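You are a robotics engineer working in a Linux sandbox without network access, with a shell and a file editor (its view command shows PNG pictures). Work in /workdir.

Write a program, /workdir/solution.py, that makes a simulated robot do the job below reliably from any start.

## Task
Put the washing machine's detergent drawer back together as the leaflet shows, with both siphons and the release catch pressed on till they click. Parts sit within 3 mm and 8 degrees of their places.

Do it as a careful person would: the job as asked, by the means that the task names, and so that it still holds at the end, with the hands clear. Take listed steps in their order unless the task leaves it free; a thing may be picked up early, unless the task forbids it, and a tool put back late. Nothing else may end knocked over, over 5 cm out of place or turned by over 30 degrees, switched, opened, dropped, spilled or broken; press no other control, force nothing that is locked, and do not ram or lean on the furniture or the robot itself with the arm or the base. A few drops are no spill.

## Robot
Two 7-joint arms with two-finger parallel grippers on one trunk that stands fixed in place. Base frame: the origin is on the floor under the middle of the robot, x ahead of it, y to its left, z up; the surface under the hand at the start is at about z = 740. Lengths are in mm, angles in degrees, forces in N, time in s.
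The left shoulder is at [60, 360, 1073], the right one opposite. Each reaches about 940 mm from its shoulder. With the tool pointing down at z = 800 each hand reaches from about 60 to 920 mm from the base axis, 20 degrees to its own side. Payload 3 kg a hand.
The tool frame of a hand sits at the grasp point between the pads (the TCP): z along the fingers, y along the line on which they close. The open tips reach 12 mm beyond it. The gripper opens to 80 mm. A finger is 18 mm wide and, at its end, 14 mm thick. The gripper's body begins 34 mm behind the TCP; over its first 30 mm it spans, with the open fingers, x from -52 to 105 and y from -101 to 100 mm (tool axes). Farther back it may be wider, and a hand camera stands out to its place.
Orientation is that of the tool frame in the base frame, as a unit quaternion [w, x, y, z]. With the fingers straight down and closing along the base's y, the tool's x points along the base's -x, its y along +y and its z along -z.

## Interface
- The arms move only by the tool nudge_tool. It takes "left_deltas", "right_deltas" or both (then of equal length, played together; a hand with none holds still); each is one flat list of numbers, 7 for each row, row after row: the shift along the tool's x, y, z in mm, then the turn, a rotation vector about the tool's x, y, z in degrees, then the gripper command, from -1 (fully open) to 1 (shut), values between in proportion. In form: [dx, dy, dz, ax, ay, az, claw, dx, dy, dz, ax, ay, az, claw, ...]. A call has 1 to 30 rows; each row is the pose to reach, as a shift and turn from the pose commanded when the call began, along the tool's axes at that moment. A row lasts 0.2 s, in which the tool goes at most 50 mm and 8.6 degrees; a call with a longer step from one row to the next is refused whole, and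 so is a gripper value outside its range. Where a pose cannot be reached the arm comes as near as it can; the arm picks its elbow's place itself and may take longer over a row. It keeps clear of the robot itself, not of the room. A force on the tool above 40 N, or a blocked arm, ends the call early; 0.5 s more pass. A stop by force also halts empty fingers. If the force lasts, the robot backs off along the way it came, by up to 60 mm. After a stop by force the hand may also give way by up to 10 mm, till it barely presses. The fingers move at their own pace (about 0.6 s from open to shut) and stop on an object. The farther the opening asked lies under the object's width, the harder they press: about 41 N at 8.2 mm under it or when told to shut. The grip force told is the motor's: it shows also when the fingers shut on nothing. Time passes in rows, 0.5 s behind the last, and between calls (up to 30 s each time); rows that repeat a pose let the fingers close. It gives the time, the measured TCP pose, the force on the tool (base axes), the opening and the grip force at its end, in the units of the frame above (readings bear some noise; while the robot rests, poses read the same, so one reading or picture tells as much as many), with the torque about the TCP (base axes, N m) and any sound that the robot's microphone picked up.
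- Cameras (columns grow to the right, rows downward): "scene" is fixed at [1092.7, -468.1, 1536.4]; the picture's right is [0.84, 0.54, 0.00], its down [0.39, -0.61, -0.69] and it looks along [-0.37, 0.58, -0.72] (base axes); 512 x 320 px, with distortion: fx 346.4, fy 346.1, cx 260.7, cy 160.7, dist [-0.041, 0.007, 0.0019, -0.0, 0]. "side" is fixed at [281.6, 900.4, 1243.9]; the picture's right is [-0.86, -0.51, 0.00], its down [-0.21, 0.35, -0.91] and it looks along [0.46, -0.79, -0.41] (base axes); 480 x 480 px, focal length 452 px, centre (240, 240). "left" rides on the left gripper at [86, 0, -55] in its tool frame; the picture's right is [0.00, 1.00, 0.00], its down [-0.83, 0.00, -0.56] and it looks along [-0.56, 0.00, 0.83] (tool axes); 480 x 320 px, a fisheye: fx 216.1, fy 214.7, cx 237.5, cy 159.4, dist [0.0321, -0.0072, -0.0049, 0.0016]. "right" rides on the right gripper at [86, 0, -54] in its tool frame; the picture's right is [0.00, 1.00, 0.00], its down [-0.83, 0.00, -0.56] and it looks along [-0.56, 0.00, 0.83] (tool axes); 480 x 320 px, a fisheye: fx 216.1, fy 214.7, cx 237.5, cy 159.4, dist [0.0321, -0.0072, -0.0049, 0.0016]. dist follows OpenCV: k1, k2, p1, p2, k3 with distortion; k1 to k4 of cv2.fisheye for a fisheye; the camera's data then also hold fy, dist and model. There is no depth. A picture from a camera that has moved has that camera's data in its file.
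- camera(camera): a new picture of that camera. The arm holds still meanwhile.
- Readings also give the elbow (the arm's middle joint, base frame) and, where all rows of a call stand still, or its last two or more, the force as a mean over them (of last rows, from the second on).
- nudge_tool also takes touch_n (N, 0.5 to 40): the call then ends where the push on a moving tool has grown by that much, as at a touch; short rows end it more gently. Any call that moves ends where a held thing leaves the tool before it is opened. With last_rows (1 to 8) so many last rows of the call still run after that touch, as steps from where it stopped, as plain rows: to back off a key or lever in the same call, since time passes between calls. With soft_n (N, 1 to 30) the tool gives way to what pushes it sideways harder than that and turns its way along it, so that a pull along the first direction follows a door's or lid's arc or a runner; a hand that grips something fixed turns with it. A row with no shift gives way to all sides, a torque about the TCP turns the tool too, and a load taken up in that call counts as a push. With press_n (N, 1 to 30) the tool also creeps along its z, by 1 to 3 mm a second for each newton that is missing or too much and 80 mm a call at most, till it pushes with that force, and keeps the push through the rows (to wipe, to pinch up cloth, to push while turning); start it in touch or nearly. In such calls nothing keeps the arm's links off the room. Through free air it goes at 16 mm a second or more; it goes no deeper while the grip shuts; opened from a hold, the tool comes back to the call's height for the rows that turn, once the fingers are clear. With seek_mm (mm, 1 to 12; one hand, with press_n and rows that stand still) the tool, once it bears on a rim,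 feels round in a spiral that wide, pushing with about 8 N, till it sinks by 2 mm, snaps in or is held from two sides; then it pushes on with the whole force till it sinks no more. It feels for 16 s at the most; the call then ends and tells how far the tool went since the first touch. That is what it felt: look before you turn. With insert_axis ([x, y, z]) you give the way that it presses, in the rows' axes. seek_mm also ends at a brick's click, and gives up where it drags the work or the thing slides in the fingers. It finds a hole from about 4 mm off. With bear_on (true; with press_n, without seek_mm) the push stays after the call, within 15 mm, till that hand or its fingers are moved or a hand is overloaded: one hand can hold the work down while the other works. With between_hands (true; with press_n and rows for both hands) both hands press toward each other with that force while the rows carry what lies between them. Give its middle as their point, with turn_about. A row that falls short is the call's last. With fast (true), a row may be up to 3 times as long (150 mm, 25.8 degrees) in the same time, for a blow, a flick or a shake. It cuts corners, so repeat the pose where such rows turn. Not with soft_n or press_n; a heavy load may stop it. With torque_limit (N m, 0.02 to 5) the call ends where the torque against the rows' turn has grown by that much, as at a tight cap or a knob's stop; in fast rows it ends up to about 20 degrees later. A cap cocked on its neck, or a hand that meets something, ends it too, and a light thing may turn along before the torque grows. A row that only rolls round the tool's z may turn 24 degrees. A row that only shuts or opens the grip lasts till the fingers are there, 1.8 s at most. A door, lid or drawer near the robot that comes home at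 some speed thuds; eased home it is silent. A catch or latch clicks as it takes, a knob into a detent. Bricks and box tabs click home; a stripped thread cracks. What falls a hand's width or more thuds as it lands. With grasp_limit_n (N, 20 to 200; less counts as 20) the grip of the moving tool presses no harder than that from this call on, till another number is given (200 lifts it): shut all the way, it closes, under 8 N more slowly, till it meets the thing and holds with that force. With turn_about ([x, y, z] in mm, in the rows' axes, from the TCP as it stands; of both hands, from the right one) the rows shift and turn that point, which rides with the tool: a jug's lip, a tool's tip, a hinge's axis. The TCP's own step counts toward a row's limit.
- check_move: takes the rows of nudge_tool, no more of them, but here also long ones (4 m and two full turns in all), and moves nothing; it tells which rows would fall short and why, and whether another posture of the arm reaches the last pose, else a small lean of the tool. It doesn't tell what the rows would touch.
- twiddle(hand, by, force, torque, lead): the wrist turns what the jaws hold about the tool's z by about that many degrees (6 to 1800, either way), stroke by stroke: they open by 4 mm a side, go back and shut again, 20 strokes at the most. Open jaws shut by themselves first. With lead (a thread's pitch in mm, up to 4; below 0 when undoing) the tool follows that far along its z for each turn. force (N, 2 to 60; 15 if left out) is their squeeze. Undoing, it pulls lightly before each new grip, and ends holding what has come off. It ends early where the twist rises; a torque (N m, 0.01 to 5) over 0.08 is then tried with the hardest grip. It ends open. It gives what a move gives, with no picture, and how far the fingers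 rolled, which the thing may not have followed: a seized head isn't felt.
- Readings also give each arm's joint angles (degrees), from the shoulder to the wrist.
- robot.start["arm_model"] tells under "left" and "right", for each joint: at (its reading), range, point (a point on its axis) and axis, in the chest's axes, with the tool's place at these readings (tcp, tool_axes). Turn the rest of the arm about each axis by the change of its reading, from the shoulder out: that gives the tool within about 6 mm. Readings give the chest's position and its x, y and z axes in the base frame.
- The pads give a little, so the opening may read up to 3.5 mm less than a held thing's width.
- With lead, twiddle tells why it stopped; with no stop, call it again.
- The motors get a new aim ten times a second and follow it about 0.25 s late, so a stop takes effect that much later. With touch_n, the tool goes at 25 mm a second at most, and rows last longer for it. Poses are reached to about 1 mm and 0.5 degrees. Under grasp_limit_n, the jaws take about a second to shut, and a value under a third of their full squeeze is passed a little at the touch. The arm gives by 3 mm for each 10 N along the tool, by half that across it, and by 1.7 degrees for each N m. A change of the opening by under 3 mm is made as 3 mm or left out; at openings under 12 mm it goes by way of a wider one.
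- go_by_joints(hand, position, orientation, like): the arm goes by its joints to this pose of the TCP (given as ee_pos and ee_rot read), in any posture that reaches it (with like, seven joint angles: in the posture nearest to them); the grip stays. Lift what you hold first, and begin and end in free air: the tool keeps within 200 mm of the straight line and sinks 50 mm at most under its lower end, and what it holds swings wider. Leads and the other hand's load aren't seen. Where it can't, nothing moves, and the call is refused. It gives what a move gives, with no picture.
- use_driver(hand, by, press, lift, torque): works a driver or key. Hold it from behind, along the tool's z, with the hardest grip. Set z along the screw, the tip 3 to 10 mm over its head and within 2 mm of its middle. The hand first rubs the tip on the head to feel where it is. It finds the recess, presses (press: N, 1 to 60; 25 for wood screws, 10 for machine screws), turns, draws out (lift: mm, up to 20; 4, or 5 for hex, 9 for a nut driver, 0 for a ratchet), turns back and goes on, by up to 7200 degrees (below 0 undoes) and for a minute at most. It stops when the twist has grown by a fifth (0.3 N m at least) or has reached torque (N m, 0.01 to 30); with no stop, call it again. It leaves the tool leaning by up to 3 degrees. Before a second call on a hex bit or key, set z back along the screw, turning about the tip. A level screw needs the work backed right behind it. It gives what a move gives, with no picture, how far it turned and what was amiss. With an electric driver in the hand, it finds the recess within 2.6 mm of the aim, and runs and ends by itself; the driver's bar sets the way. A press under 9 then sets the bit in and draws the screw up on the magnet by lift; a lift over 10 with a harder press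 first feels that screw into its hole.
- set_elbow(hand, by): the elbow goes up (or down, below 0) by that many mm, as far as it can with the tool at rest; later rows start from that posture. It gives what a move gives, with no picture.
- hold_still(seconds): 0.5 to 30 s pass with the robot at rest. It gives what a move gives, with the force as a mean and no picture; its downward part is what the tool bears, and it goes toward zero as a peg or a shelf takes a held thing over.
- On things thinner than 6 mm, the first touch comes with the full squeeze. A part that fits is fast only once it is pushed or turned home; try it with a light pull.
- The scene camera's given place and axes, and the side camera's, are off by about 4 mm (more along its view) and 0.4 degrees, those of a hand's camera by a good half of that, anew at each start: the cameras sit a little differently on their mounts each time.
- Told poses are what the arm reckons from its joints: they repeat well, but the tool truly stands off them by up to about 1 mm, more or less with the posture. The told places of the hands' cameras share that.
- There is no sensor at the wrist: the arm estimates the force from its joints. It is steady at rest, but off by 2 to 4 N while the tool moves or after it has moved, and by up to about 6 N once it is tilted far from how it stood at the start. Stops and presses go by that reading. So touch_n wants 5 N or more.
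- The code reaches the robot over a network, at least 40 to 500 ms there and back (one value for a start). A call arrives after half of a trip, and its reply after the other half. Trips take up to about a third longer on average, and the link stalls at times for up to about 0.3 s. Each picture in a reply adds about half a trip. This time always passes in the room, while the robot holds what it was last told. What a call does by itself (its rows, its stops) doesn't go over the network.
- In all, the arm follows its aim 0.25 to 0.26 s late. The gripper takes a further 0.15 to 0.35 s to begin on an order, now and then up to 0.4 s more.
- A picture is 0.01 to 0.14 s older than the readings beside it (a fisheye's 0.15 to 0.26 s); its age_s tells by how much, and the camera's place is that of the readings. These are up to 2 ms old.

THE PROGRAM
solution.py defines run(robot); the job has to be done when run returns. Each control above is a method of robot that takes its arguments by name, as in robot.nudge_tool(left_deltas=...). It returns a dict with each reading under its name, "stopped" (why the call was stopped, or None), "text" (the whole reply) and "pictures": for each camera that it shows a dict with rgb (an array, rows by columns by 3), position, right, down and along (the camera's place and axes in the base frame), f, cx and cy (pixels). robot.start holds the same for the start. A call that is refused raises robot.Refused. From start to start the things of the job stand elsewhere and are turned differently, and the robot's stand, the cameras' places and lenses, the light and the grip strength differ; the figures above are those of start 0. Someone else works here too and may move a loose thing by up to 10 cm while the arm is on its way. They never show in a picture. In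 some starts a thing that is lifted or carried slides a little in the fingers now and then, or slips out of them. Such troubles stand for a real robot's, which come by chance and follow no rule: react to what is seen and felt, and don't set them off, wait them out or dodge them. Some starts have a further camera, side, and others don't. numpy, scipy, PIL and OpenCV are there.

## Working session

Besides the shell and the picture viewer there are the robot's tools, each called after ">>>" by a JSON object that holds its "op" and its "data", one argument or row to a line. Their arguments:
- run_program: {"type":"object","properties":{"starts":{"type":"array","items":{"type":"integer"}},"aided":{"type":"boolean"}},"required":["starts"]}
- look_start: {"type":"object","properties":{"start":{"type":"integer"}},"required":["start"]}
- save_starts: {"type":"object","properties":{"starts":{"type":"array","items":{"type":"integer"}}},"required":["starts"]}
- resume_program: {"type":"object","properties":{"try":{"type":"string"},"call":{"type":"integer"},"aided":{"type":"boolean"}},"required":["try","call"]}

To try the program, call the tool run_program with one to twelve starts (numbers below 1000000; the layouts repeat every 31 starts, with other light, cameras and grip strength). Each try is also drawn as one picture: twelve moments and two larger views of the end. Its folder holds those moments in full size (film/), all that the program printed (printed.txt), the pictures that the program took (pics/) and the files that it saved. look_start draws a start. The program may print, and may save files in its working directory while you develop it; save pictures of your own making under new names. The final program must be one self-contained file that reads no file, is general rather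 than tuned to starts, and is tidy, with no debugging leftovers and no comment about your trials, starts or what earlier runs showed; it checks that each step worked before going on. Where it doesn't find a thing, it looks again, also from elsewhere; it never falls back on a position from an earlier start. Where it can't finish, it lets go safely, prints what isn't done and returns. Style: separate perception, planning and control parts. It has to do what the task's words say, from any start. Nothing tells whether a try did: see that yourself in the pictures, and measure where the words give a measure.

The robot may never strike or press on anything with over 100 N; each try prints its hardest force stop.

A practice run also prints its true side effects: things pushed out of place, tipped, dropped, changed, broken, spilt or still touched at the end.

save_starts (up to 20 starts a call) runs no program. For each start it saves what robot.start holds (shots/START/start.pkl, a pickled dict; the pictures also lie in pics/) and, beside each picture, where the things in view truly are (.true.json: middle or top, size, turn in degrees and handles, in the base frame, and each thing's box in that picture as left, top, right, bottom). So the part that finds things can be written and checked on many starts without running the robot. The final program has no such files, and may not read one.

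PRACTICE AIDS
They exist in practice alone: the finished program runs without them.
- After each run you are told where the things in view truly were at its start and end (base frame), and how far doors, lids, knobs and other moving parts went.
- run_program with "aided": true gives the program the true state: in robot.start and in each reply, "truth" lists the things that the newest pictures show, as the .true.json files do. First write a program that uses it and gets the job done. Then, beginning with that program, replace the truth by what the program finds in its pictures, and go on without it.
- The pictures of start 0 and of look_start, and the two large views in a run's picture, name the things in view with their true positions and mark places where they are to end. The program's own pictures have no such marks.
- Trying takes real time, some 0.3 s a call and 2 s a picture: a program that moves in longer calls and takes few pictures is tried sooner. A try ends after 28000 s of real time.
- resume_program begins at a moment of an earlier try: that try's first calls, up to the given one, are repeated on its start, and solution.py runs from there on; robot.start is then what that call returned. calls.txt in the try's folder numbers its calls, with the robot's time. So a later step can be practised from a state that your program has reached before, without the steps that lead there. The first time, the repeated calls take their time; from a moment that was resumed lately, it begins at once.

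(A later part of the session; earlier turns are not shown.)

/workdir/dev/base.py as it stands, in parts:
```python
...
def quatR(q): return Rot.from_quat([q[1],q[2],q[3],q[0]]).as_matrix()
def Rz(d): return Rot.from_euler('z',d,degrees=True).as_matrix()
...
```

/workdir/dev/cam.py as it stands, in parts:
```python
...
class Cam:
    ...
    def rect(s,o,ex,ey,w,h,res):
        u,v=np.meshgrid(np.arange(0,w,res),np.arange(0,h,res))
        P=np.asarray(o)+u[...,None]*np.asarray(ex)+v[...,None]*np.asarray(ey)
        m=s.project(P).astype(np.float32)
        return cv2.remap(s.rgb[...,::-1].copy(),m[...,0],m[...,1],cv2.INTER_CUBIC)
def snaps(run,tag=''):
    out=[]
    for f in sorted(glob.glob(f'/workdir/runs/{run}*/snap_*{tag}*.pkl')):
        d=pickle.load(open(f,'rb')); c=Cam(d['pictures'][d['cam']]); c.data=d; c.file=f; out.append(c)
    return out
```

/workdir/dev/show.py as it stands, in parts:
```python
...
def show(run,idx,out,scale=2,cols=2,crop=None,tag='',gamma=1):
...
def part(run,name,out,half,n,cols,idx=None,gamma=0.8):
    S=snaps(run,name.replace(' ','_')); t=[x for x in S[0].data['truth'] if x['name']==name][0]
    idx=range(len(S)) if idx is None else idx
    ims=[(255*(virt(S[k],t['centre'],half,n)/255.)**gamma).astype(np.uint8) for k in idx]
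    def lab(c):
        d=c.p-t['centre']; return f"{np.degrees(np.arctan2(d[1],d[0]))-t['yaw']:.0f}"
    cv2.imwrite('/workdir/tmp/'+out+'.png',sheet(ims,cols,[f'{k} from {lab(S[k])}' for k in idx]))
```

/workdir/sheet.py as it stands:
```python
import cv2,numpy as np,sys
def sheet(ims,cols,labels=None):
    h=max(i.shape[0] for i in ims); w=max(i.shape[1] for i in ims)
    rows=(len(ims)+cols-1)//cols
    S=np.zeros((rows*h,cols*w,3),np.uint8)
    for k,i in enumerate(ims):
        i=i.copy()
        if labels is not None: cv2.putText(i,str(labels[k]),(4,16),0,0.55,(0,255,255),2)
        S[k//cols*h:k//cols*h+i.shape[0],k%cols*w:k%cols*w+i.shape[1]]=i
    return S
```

View /workdir/tmp/a.png

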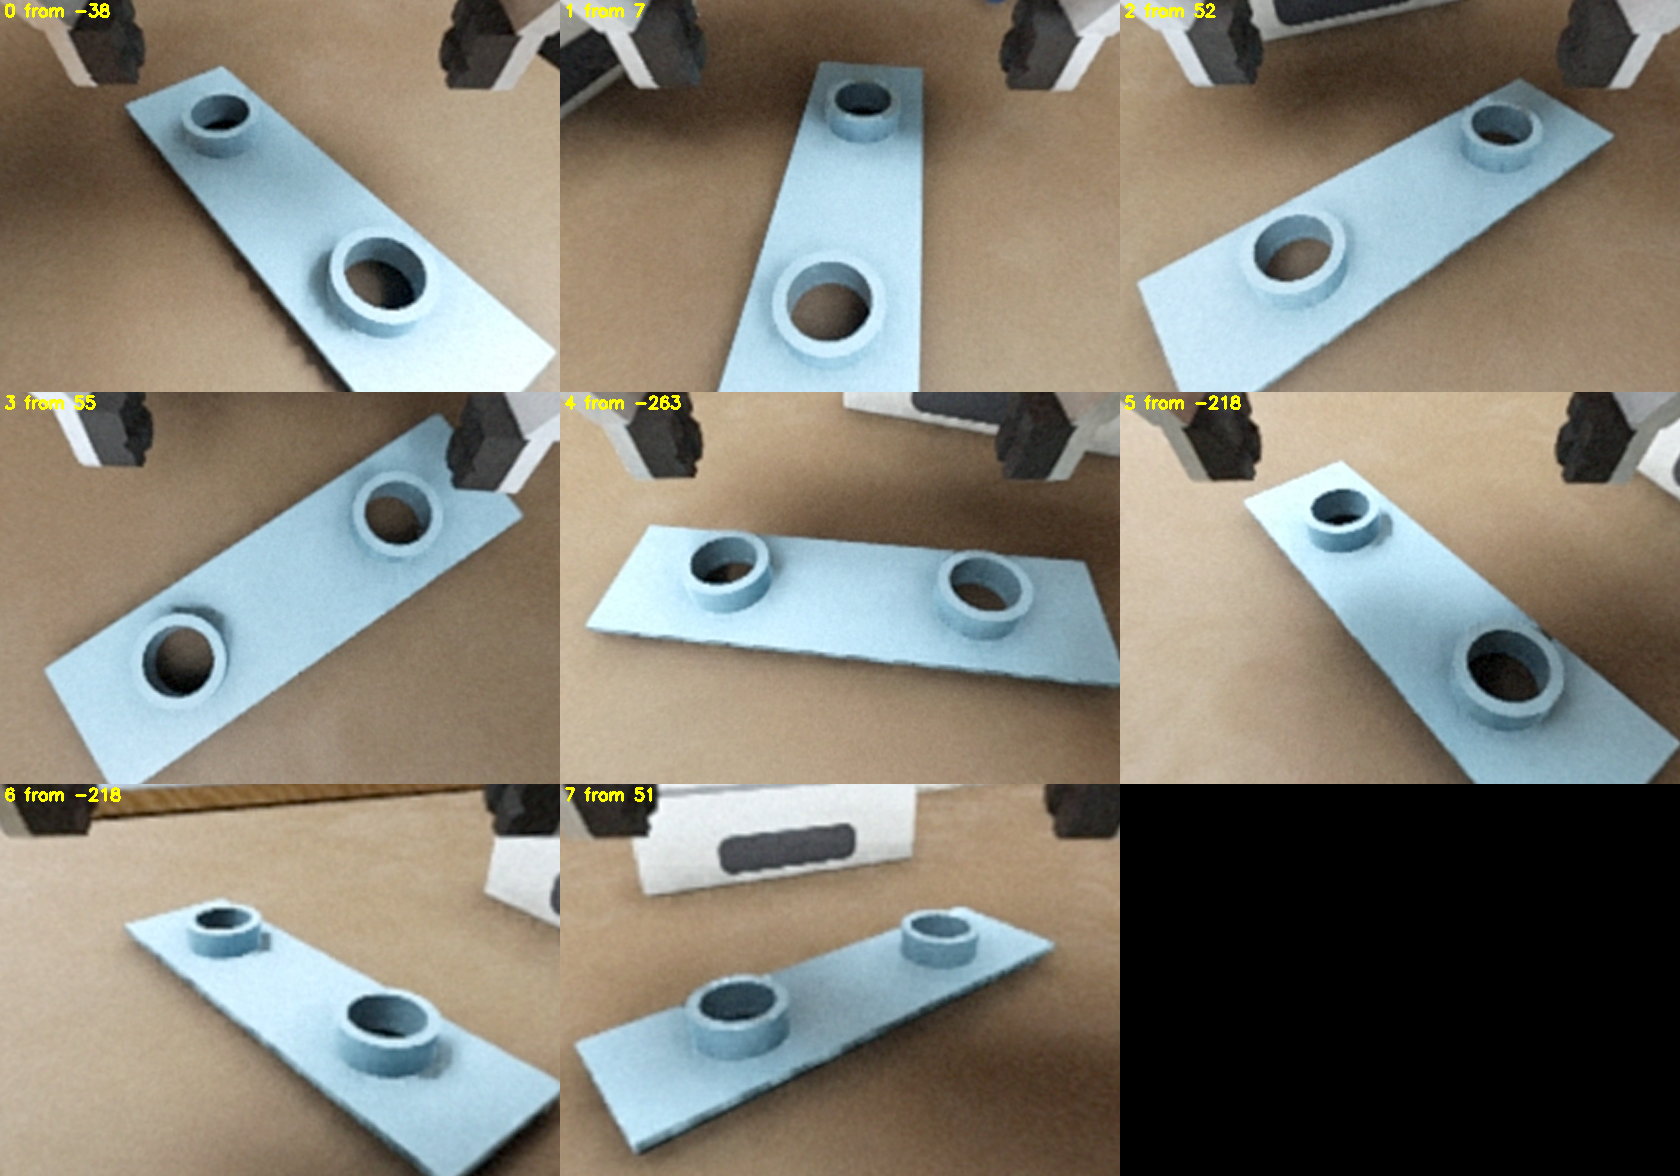

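View /workdir/tmp/b.png

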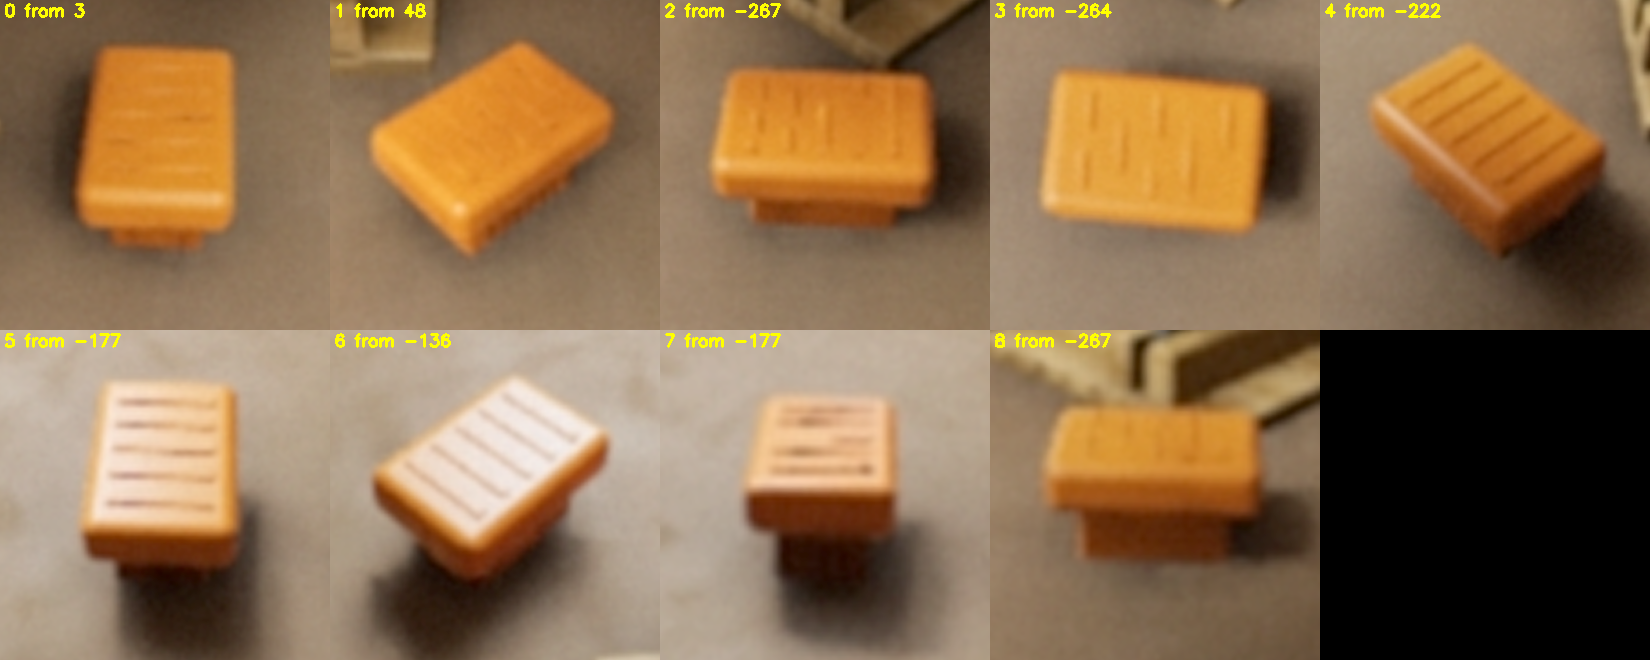

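View /workdir/tmp/c.png

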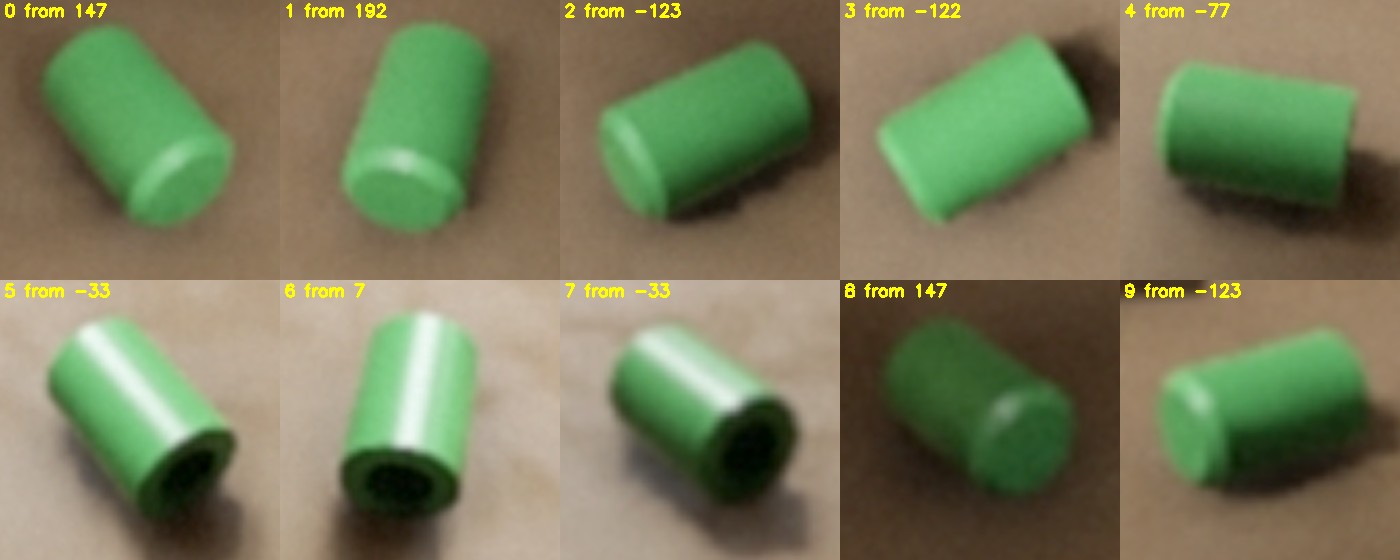

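```bash
cd /workdir/dev; python3 -c "
from show import *
part('007_start10','front panel','a',(105,75),560,3)
part('007_start10','tab basket','b',50,340,5)
part('007_start10','liquid gate','c',45,340,5,idx=[0,2,3,4,5])
part('007_start10','fluff sieve','d',45,340,5,idx=[0,2,3,5,7])
a=cv2.imread('../tmp/c.png');b=cv2.imread('../tmp/d.png');cv2.imwrite('../tmp/c.png',np.vstack([a,b]))
show('007_start10',None,'d',1.3,3,tag='hand')
"
```

```text
(no output)
```

View /workdir/tmp/a.png

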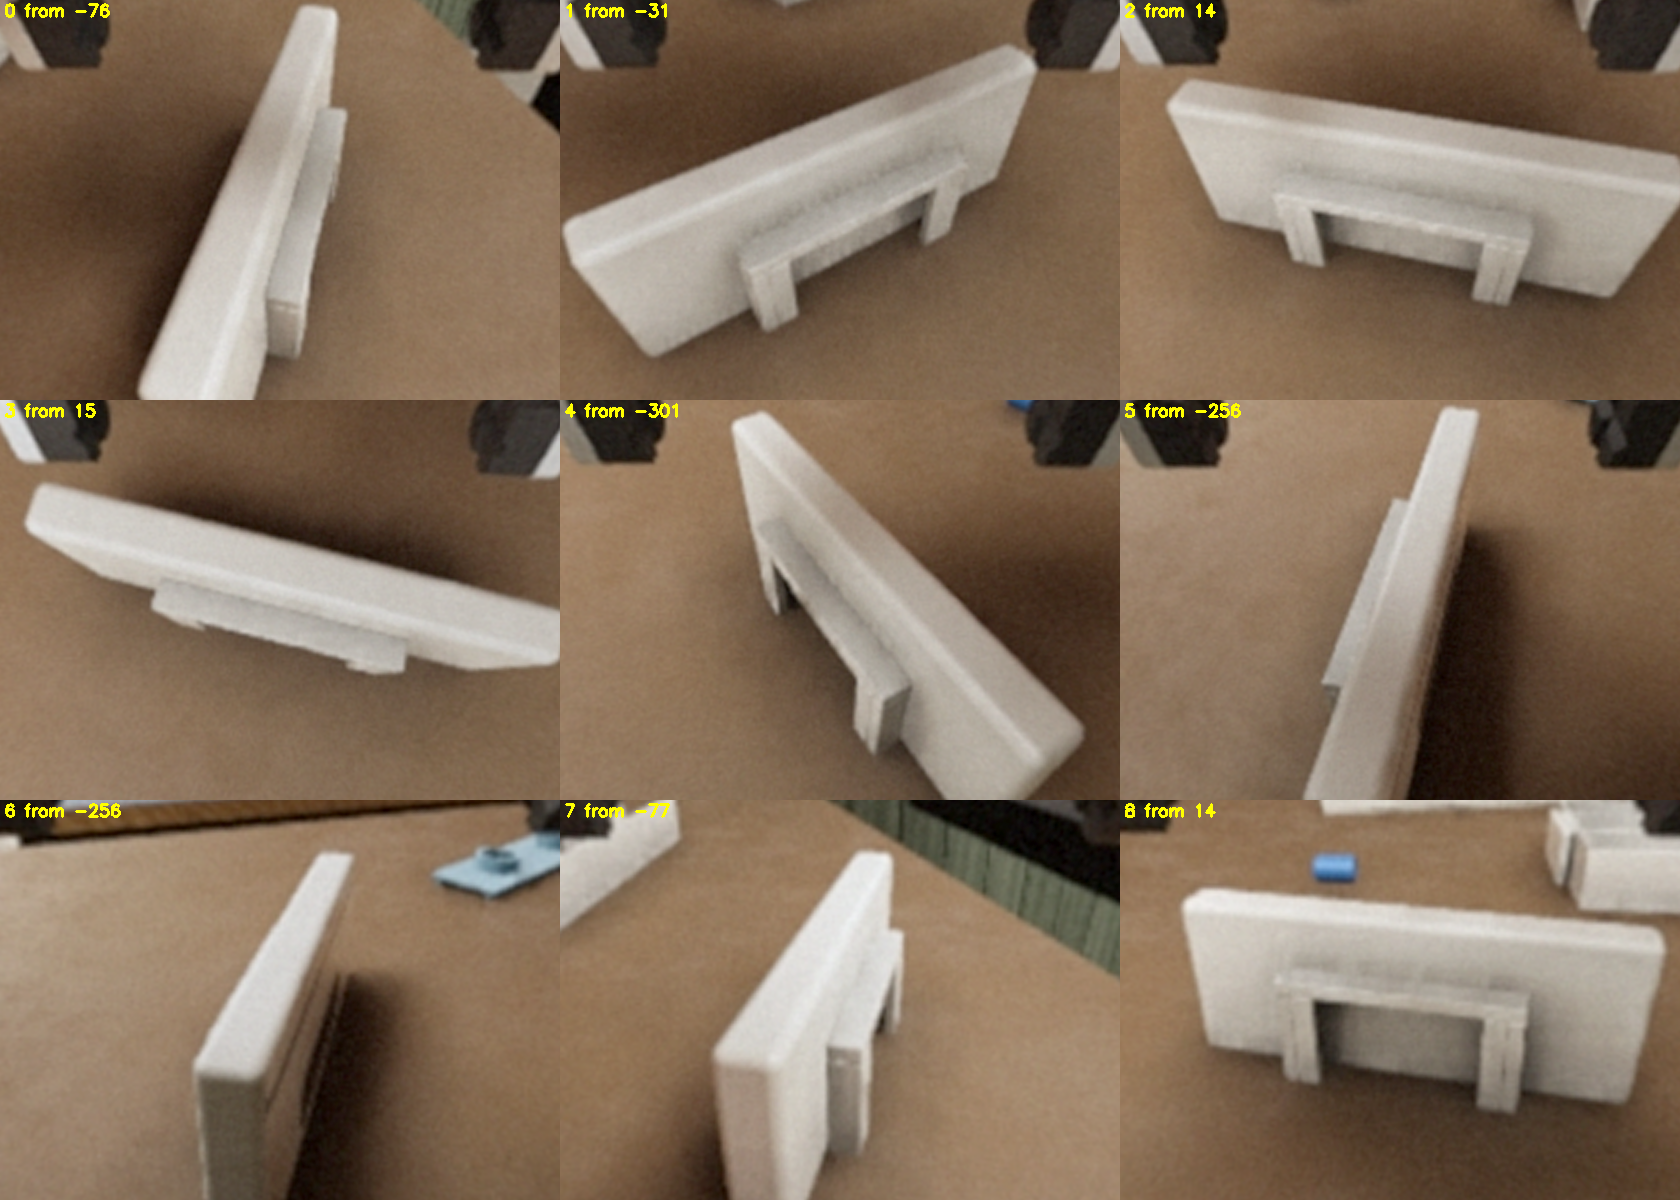

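View /workdir/tmp/b.png

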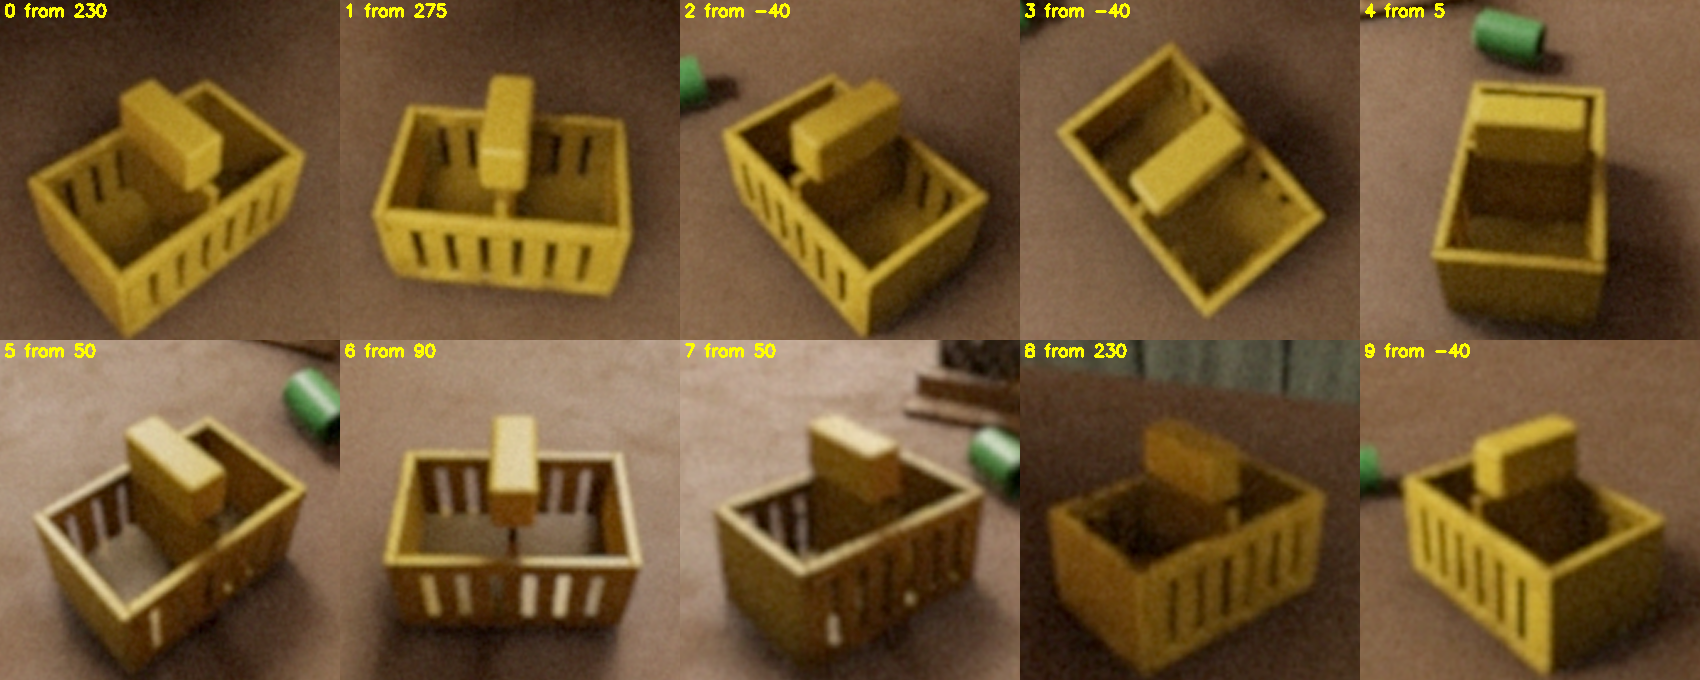

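View /workdir/tmp/c.png

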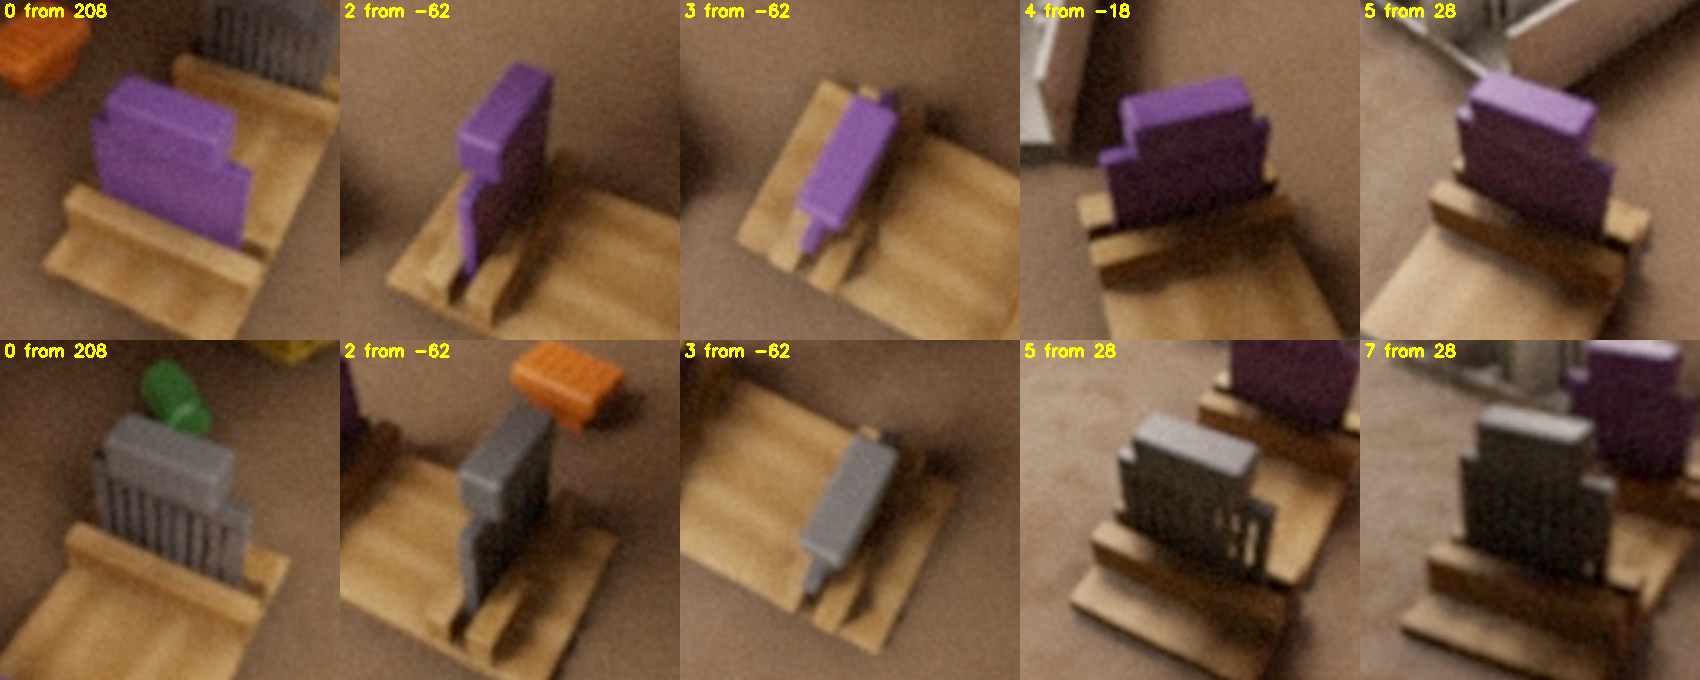

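View /workdir/tmp/d.png

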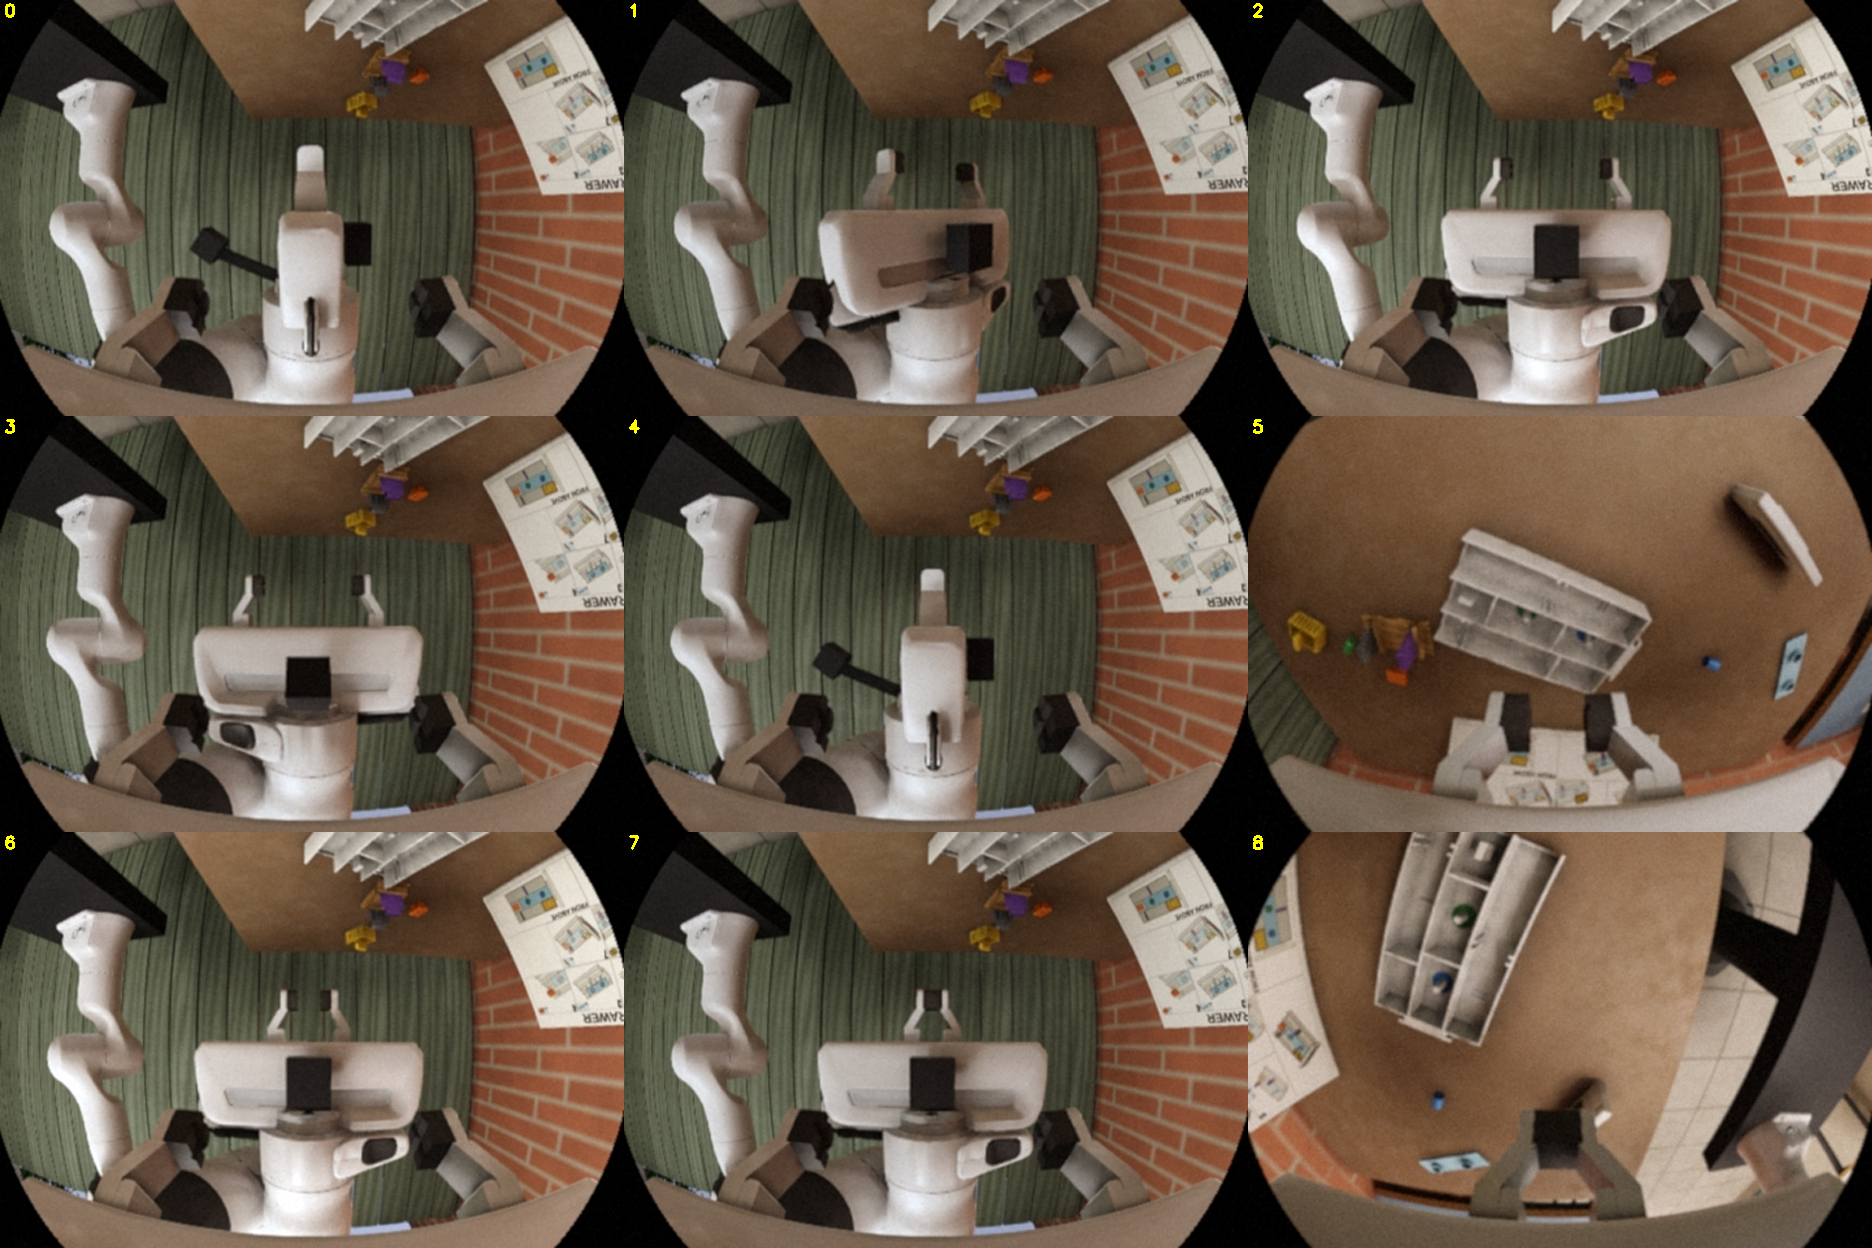

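```bash
cd /workdir/dev; cat >> show.py <<'E'
def grid(c,o,ex,ey,x0,x1,y0,y1,res,step=10,gamma=0.8,lines=True):
    ex=np.asarray(ex,float);ey=np.asarray(ey,float)
    im=c.rect(np.asarray(o)+ex*x0+ey*y0,ex,ey,x1-x0,y1-y0,res)
    im=(255*(im/255.)**gamma).astype(np.uint8); ov=im.copy()
    for x in range(int(np.ceil(x0/step))*step,int(x1),step):
        u=int(round((x-x0)/res)); cv2.line(ov,(u,0),(u,im.shape[0] if lines else 8),(0,255,255),1); cv2.putText(im,str(x),(u+2,12),0,0.4,(0,0,255),1); cv2.putText(ov,str(x),(u+2,12),0,0.4,(0,0,255),1)
    for y in range(int(np.ceil(y0/step))*step,int(y1),step):
        v=int(round((y-y0)/res)); cv2.line(ov,(0,v),(im.shape[1] if lines else 8,v),(0,255,255),1); cv2.putText(im,str(y),(2,v-2),0,0.4,(0,0,255),1); cv2.putText(ov,str(y),(2,v-2),0,0.4,(0,0,255),1)
    return cv2.addWeighted(im,0.7,ov,0.3,0)
E
python3 -c "
from show import *
from base import *
S=snaps('007_start10','hand')
ims=[]
c=S[0]; p=np.array(c.data['right_ee_pos']);R=quatR(c.data['right_ee_rot'])
ims.append(grid(c,p,R[:,0],R[:,2],-80,130,-200,30,0.3,gamma=0.6))
c=S[6]; p=np.array(c.data['right_ee_pos']);R=quatR(c.data['right_ee_rot']); print(c.data['right_opening'])
ims.append(grid(c,p-R[:,0]*9,R[:,1],R[:,2],-130,130,-200,30,0.3,gamma=0.6))
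cv2.imwrite('../tmp/a.png',np.hstack(ims))
"
```

```text
20.5
```

View /workdir/tmp/a.png

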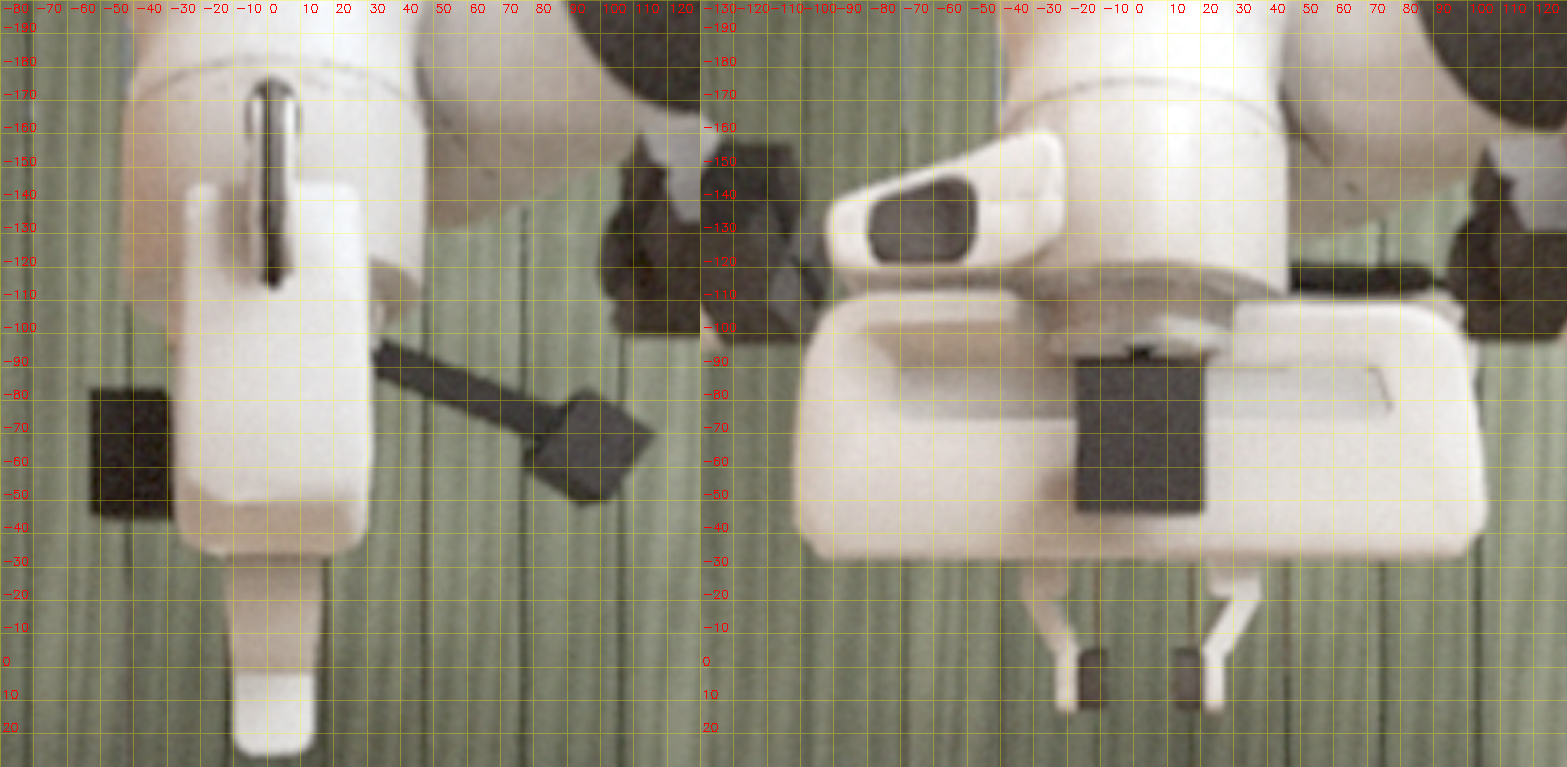

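```bash
cd /workdir/dev; python3 -c "
from show import *
from base import *
S=snaps('006')
o=np.array([613,23,740.]);R=Rz(-15)
a=grid(S[1],o+[0,0,40],R[:,0],-R[:,1],-135,35,-85,85,0.2,gamma=1)
b=grid(S[5],o+[0,0,40],R[:,0],-R[:,1],-20,140,-85,85,0.2,gamma=1)
cv2.imwrite('../tmp/a.png',np.hstack([a,b]))
"
```

```text
(no output)
```

View /workdir/tmp/a.png

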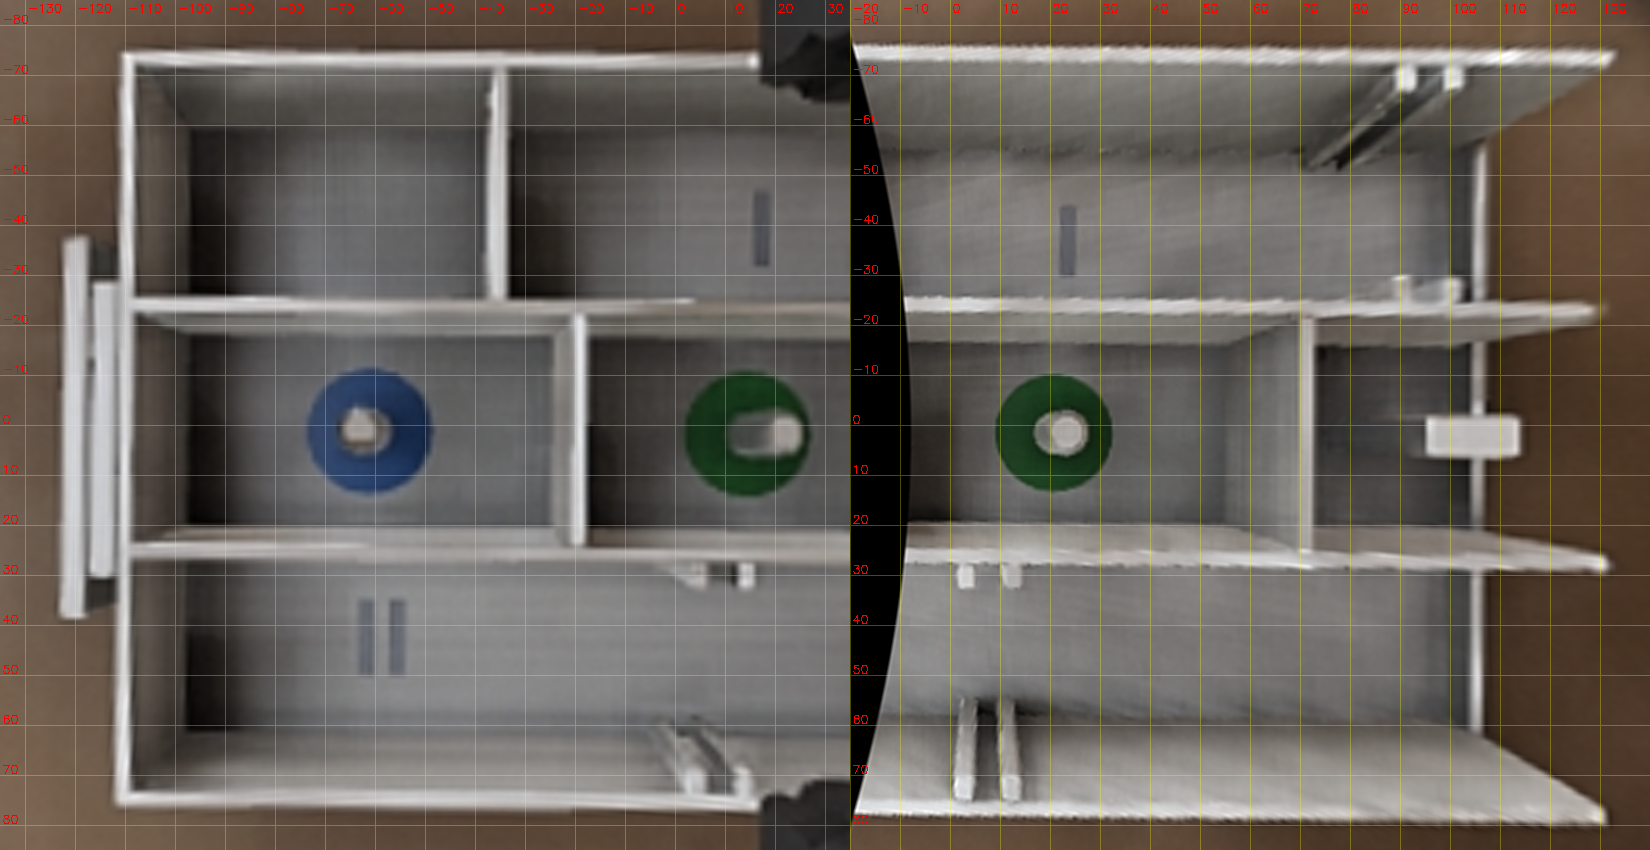

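```bash
cd /workdir; ls -l --time-style=full-iso runs/007_start30/solution.py runs/007_start30/calls.txt runs/007_start10/calls.txt runs/007_start10/solution.py dev/e1.py; ls -l --time-style=full-iso runs/007_start10/snap_000* runs/007_start10/snap_046* runs/007_start30/snap_000* runs/007_start30/snap_03[0-9]* | cut -c30-; head -30 runs/007_start10/calls.txt | tr '\n' ';'; df -h /workdir
```

```text
-rw-r--r-- 1 agent agent 1528 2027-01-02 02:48:03.747570520 +0000 dev/e1.py
-rw-r--r-- 1 agent agent 4708 1970-01-01 00:00:00.000000000 +0000 runs/007_start10/calls.txt
-rw-r--r-- 1 agent agent 4603 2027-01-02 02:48:23.227379301 +0000 runs/007_start10/solution.py
-rw-r--r-- 1 agent agent 3965 1970-01-01 00:00:00.000000000 +0000 runs/007_start30/calls.txt
-rw-r--r-- 1 agent agent 4603 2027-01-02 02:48:25.022130905 +0000 runs/007_start30/solution.py
92 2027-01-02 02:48:34.482501971 +0000 runs/007_start10/snap_000_front_panel.pkl
95 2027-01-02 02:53:49.472569510 +0000 runs/007_start10/snap_046_hand.pkl
92 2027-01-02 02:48:34.957560311 +0000 runs/007_start30/snap_000_siphon_cover.pkl
50 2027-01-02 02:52:02.037392866 +0000 runs/007_start30/snap_030_release_catch.pkl
50 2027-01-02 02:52:09.075342590 +0000 runs/007_start30/snap_031_release_catch.pkl
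50 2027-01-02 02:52:15.581360283 +0000 runs/007_start30/snap_032_release_catch.pkl
50 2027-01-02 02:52:23.048439884 +0000 runs/007_start30/snap_033_release_catch.pkl
22 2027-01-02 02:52:33.389129821 +0000 runs/007_start30/snap_034_release_catch.pkl
1 1.6 s nudge_tool;2 4.6 s nudge_tool;3 5.2 s check_move;4 9.0 s nudge_tool;5 10.3 s nudge_tool;6 10.7 s camera;7 12.2 s nudge_tool;8 12.6 s check_move;9 14.9 s nudge_tool;10 16.1 s nudge_tool;11 16.5 s camera;12 18.0 s nudge_tool;13 18.4 s check_move;14 20.7 s nudge_tool;15 21.9 s nudge_tool;16 22.4 s camera;17 23.9 s nudge_tool;18 24.3 s check_move;19 26.1 s nudge_tool;20 27.4 s nudge_tool;21 27.8 s camera;22 29.2 s nudge_tool;23 29.6 s check_move;24 32.0 s nudge_tool;25 33.3 s nudge_tool;26 33.7 s camera;27 35.2 s nudge_tool;28 35.5 s check_move;29 37.8 s nudge_tool;30 39.1 s nudge_tool;Filesystem      Size  Used Avail Use% Mounted on
/dev/vda        252G  1.6G   80G   2% /
```

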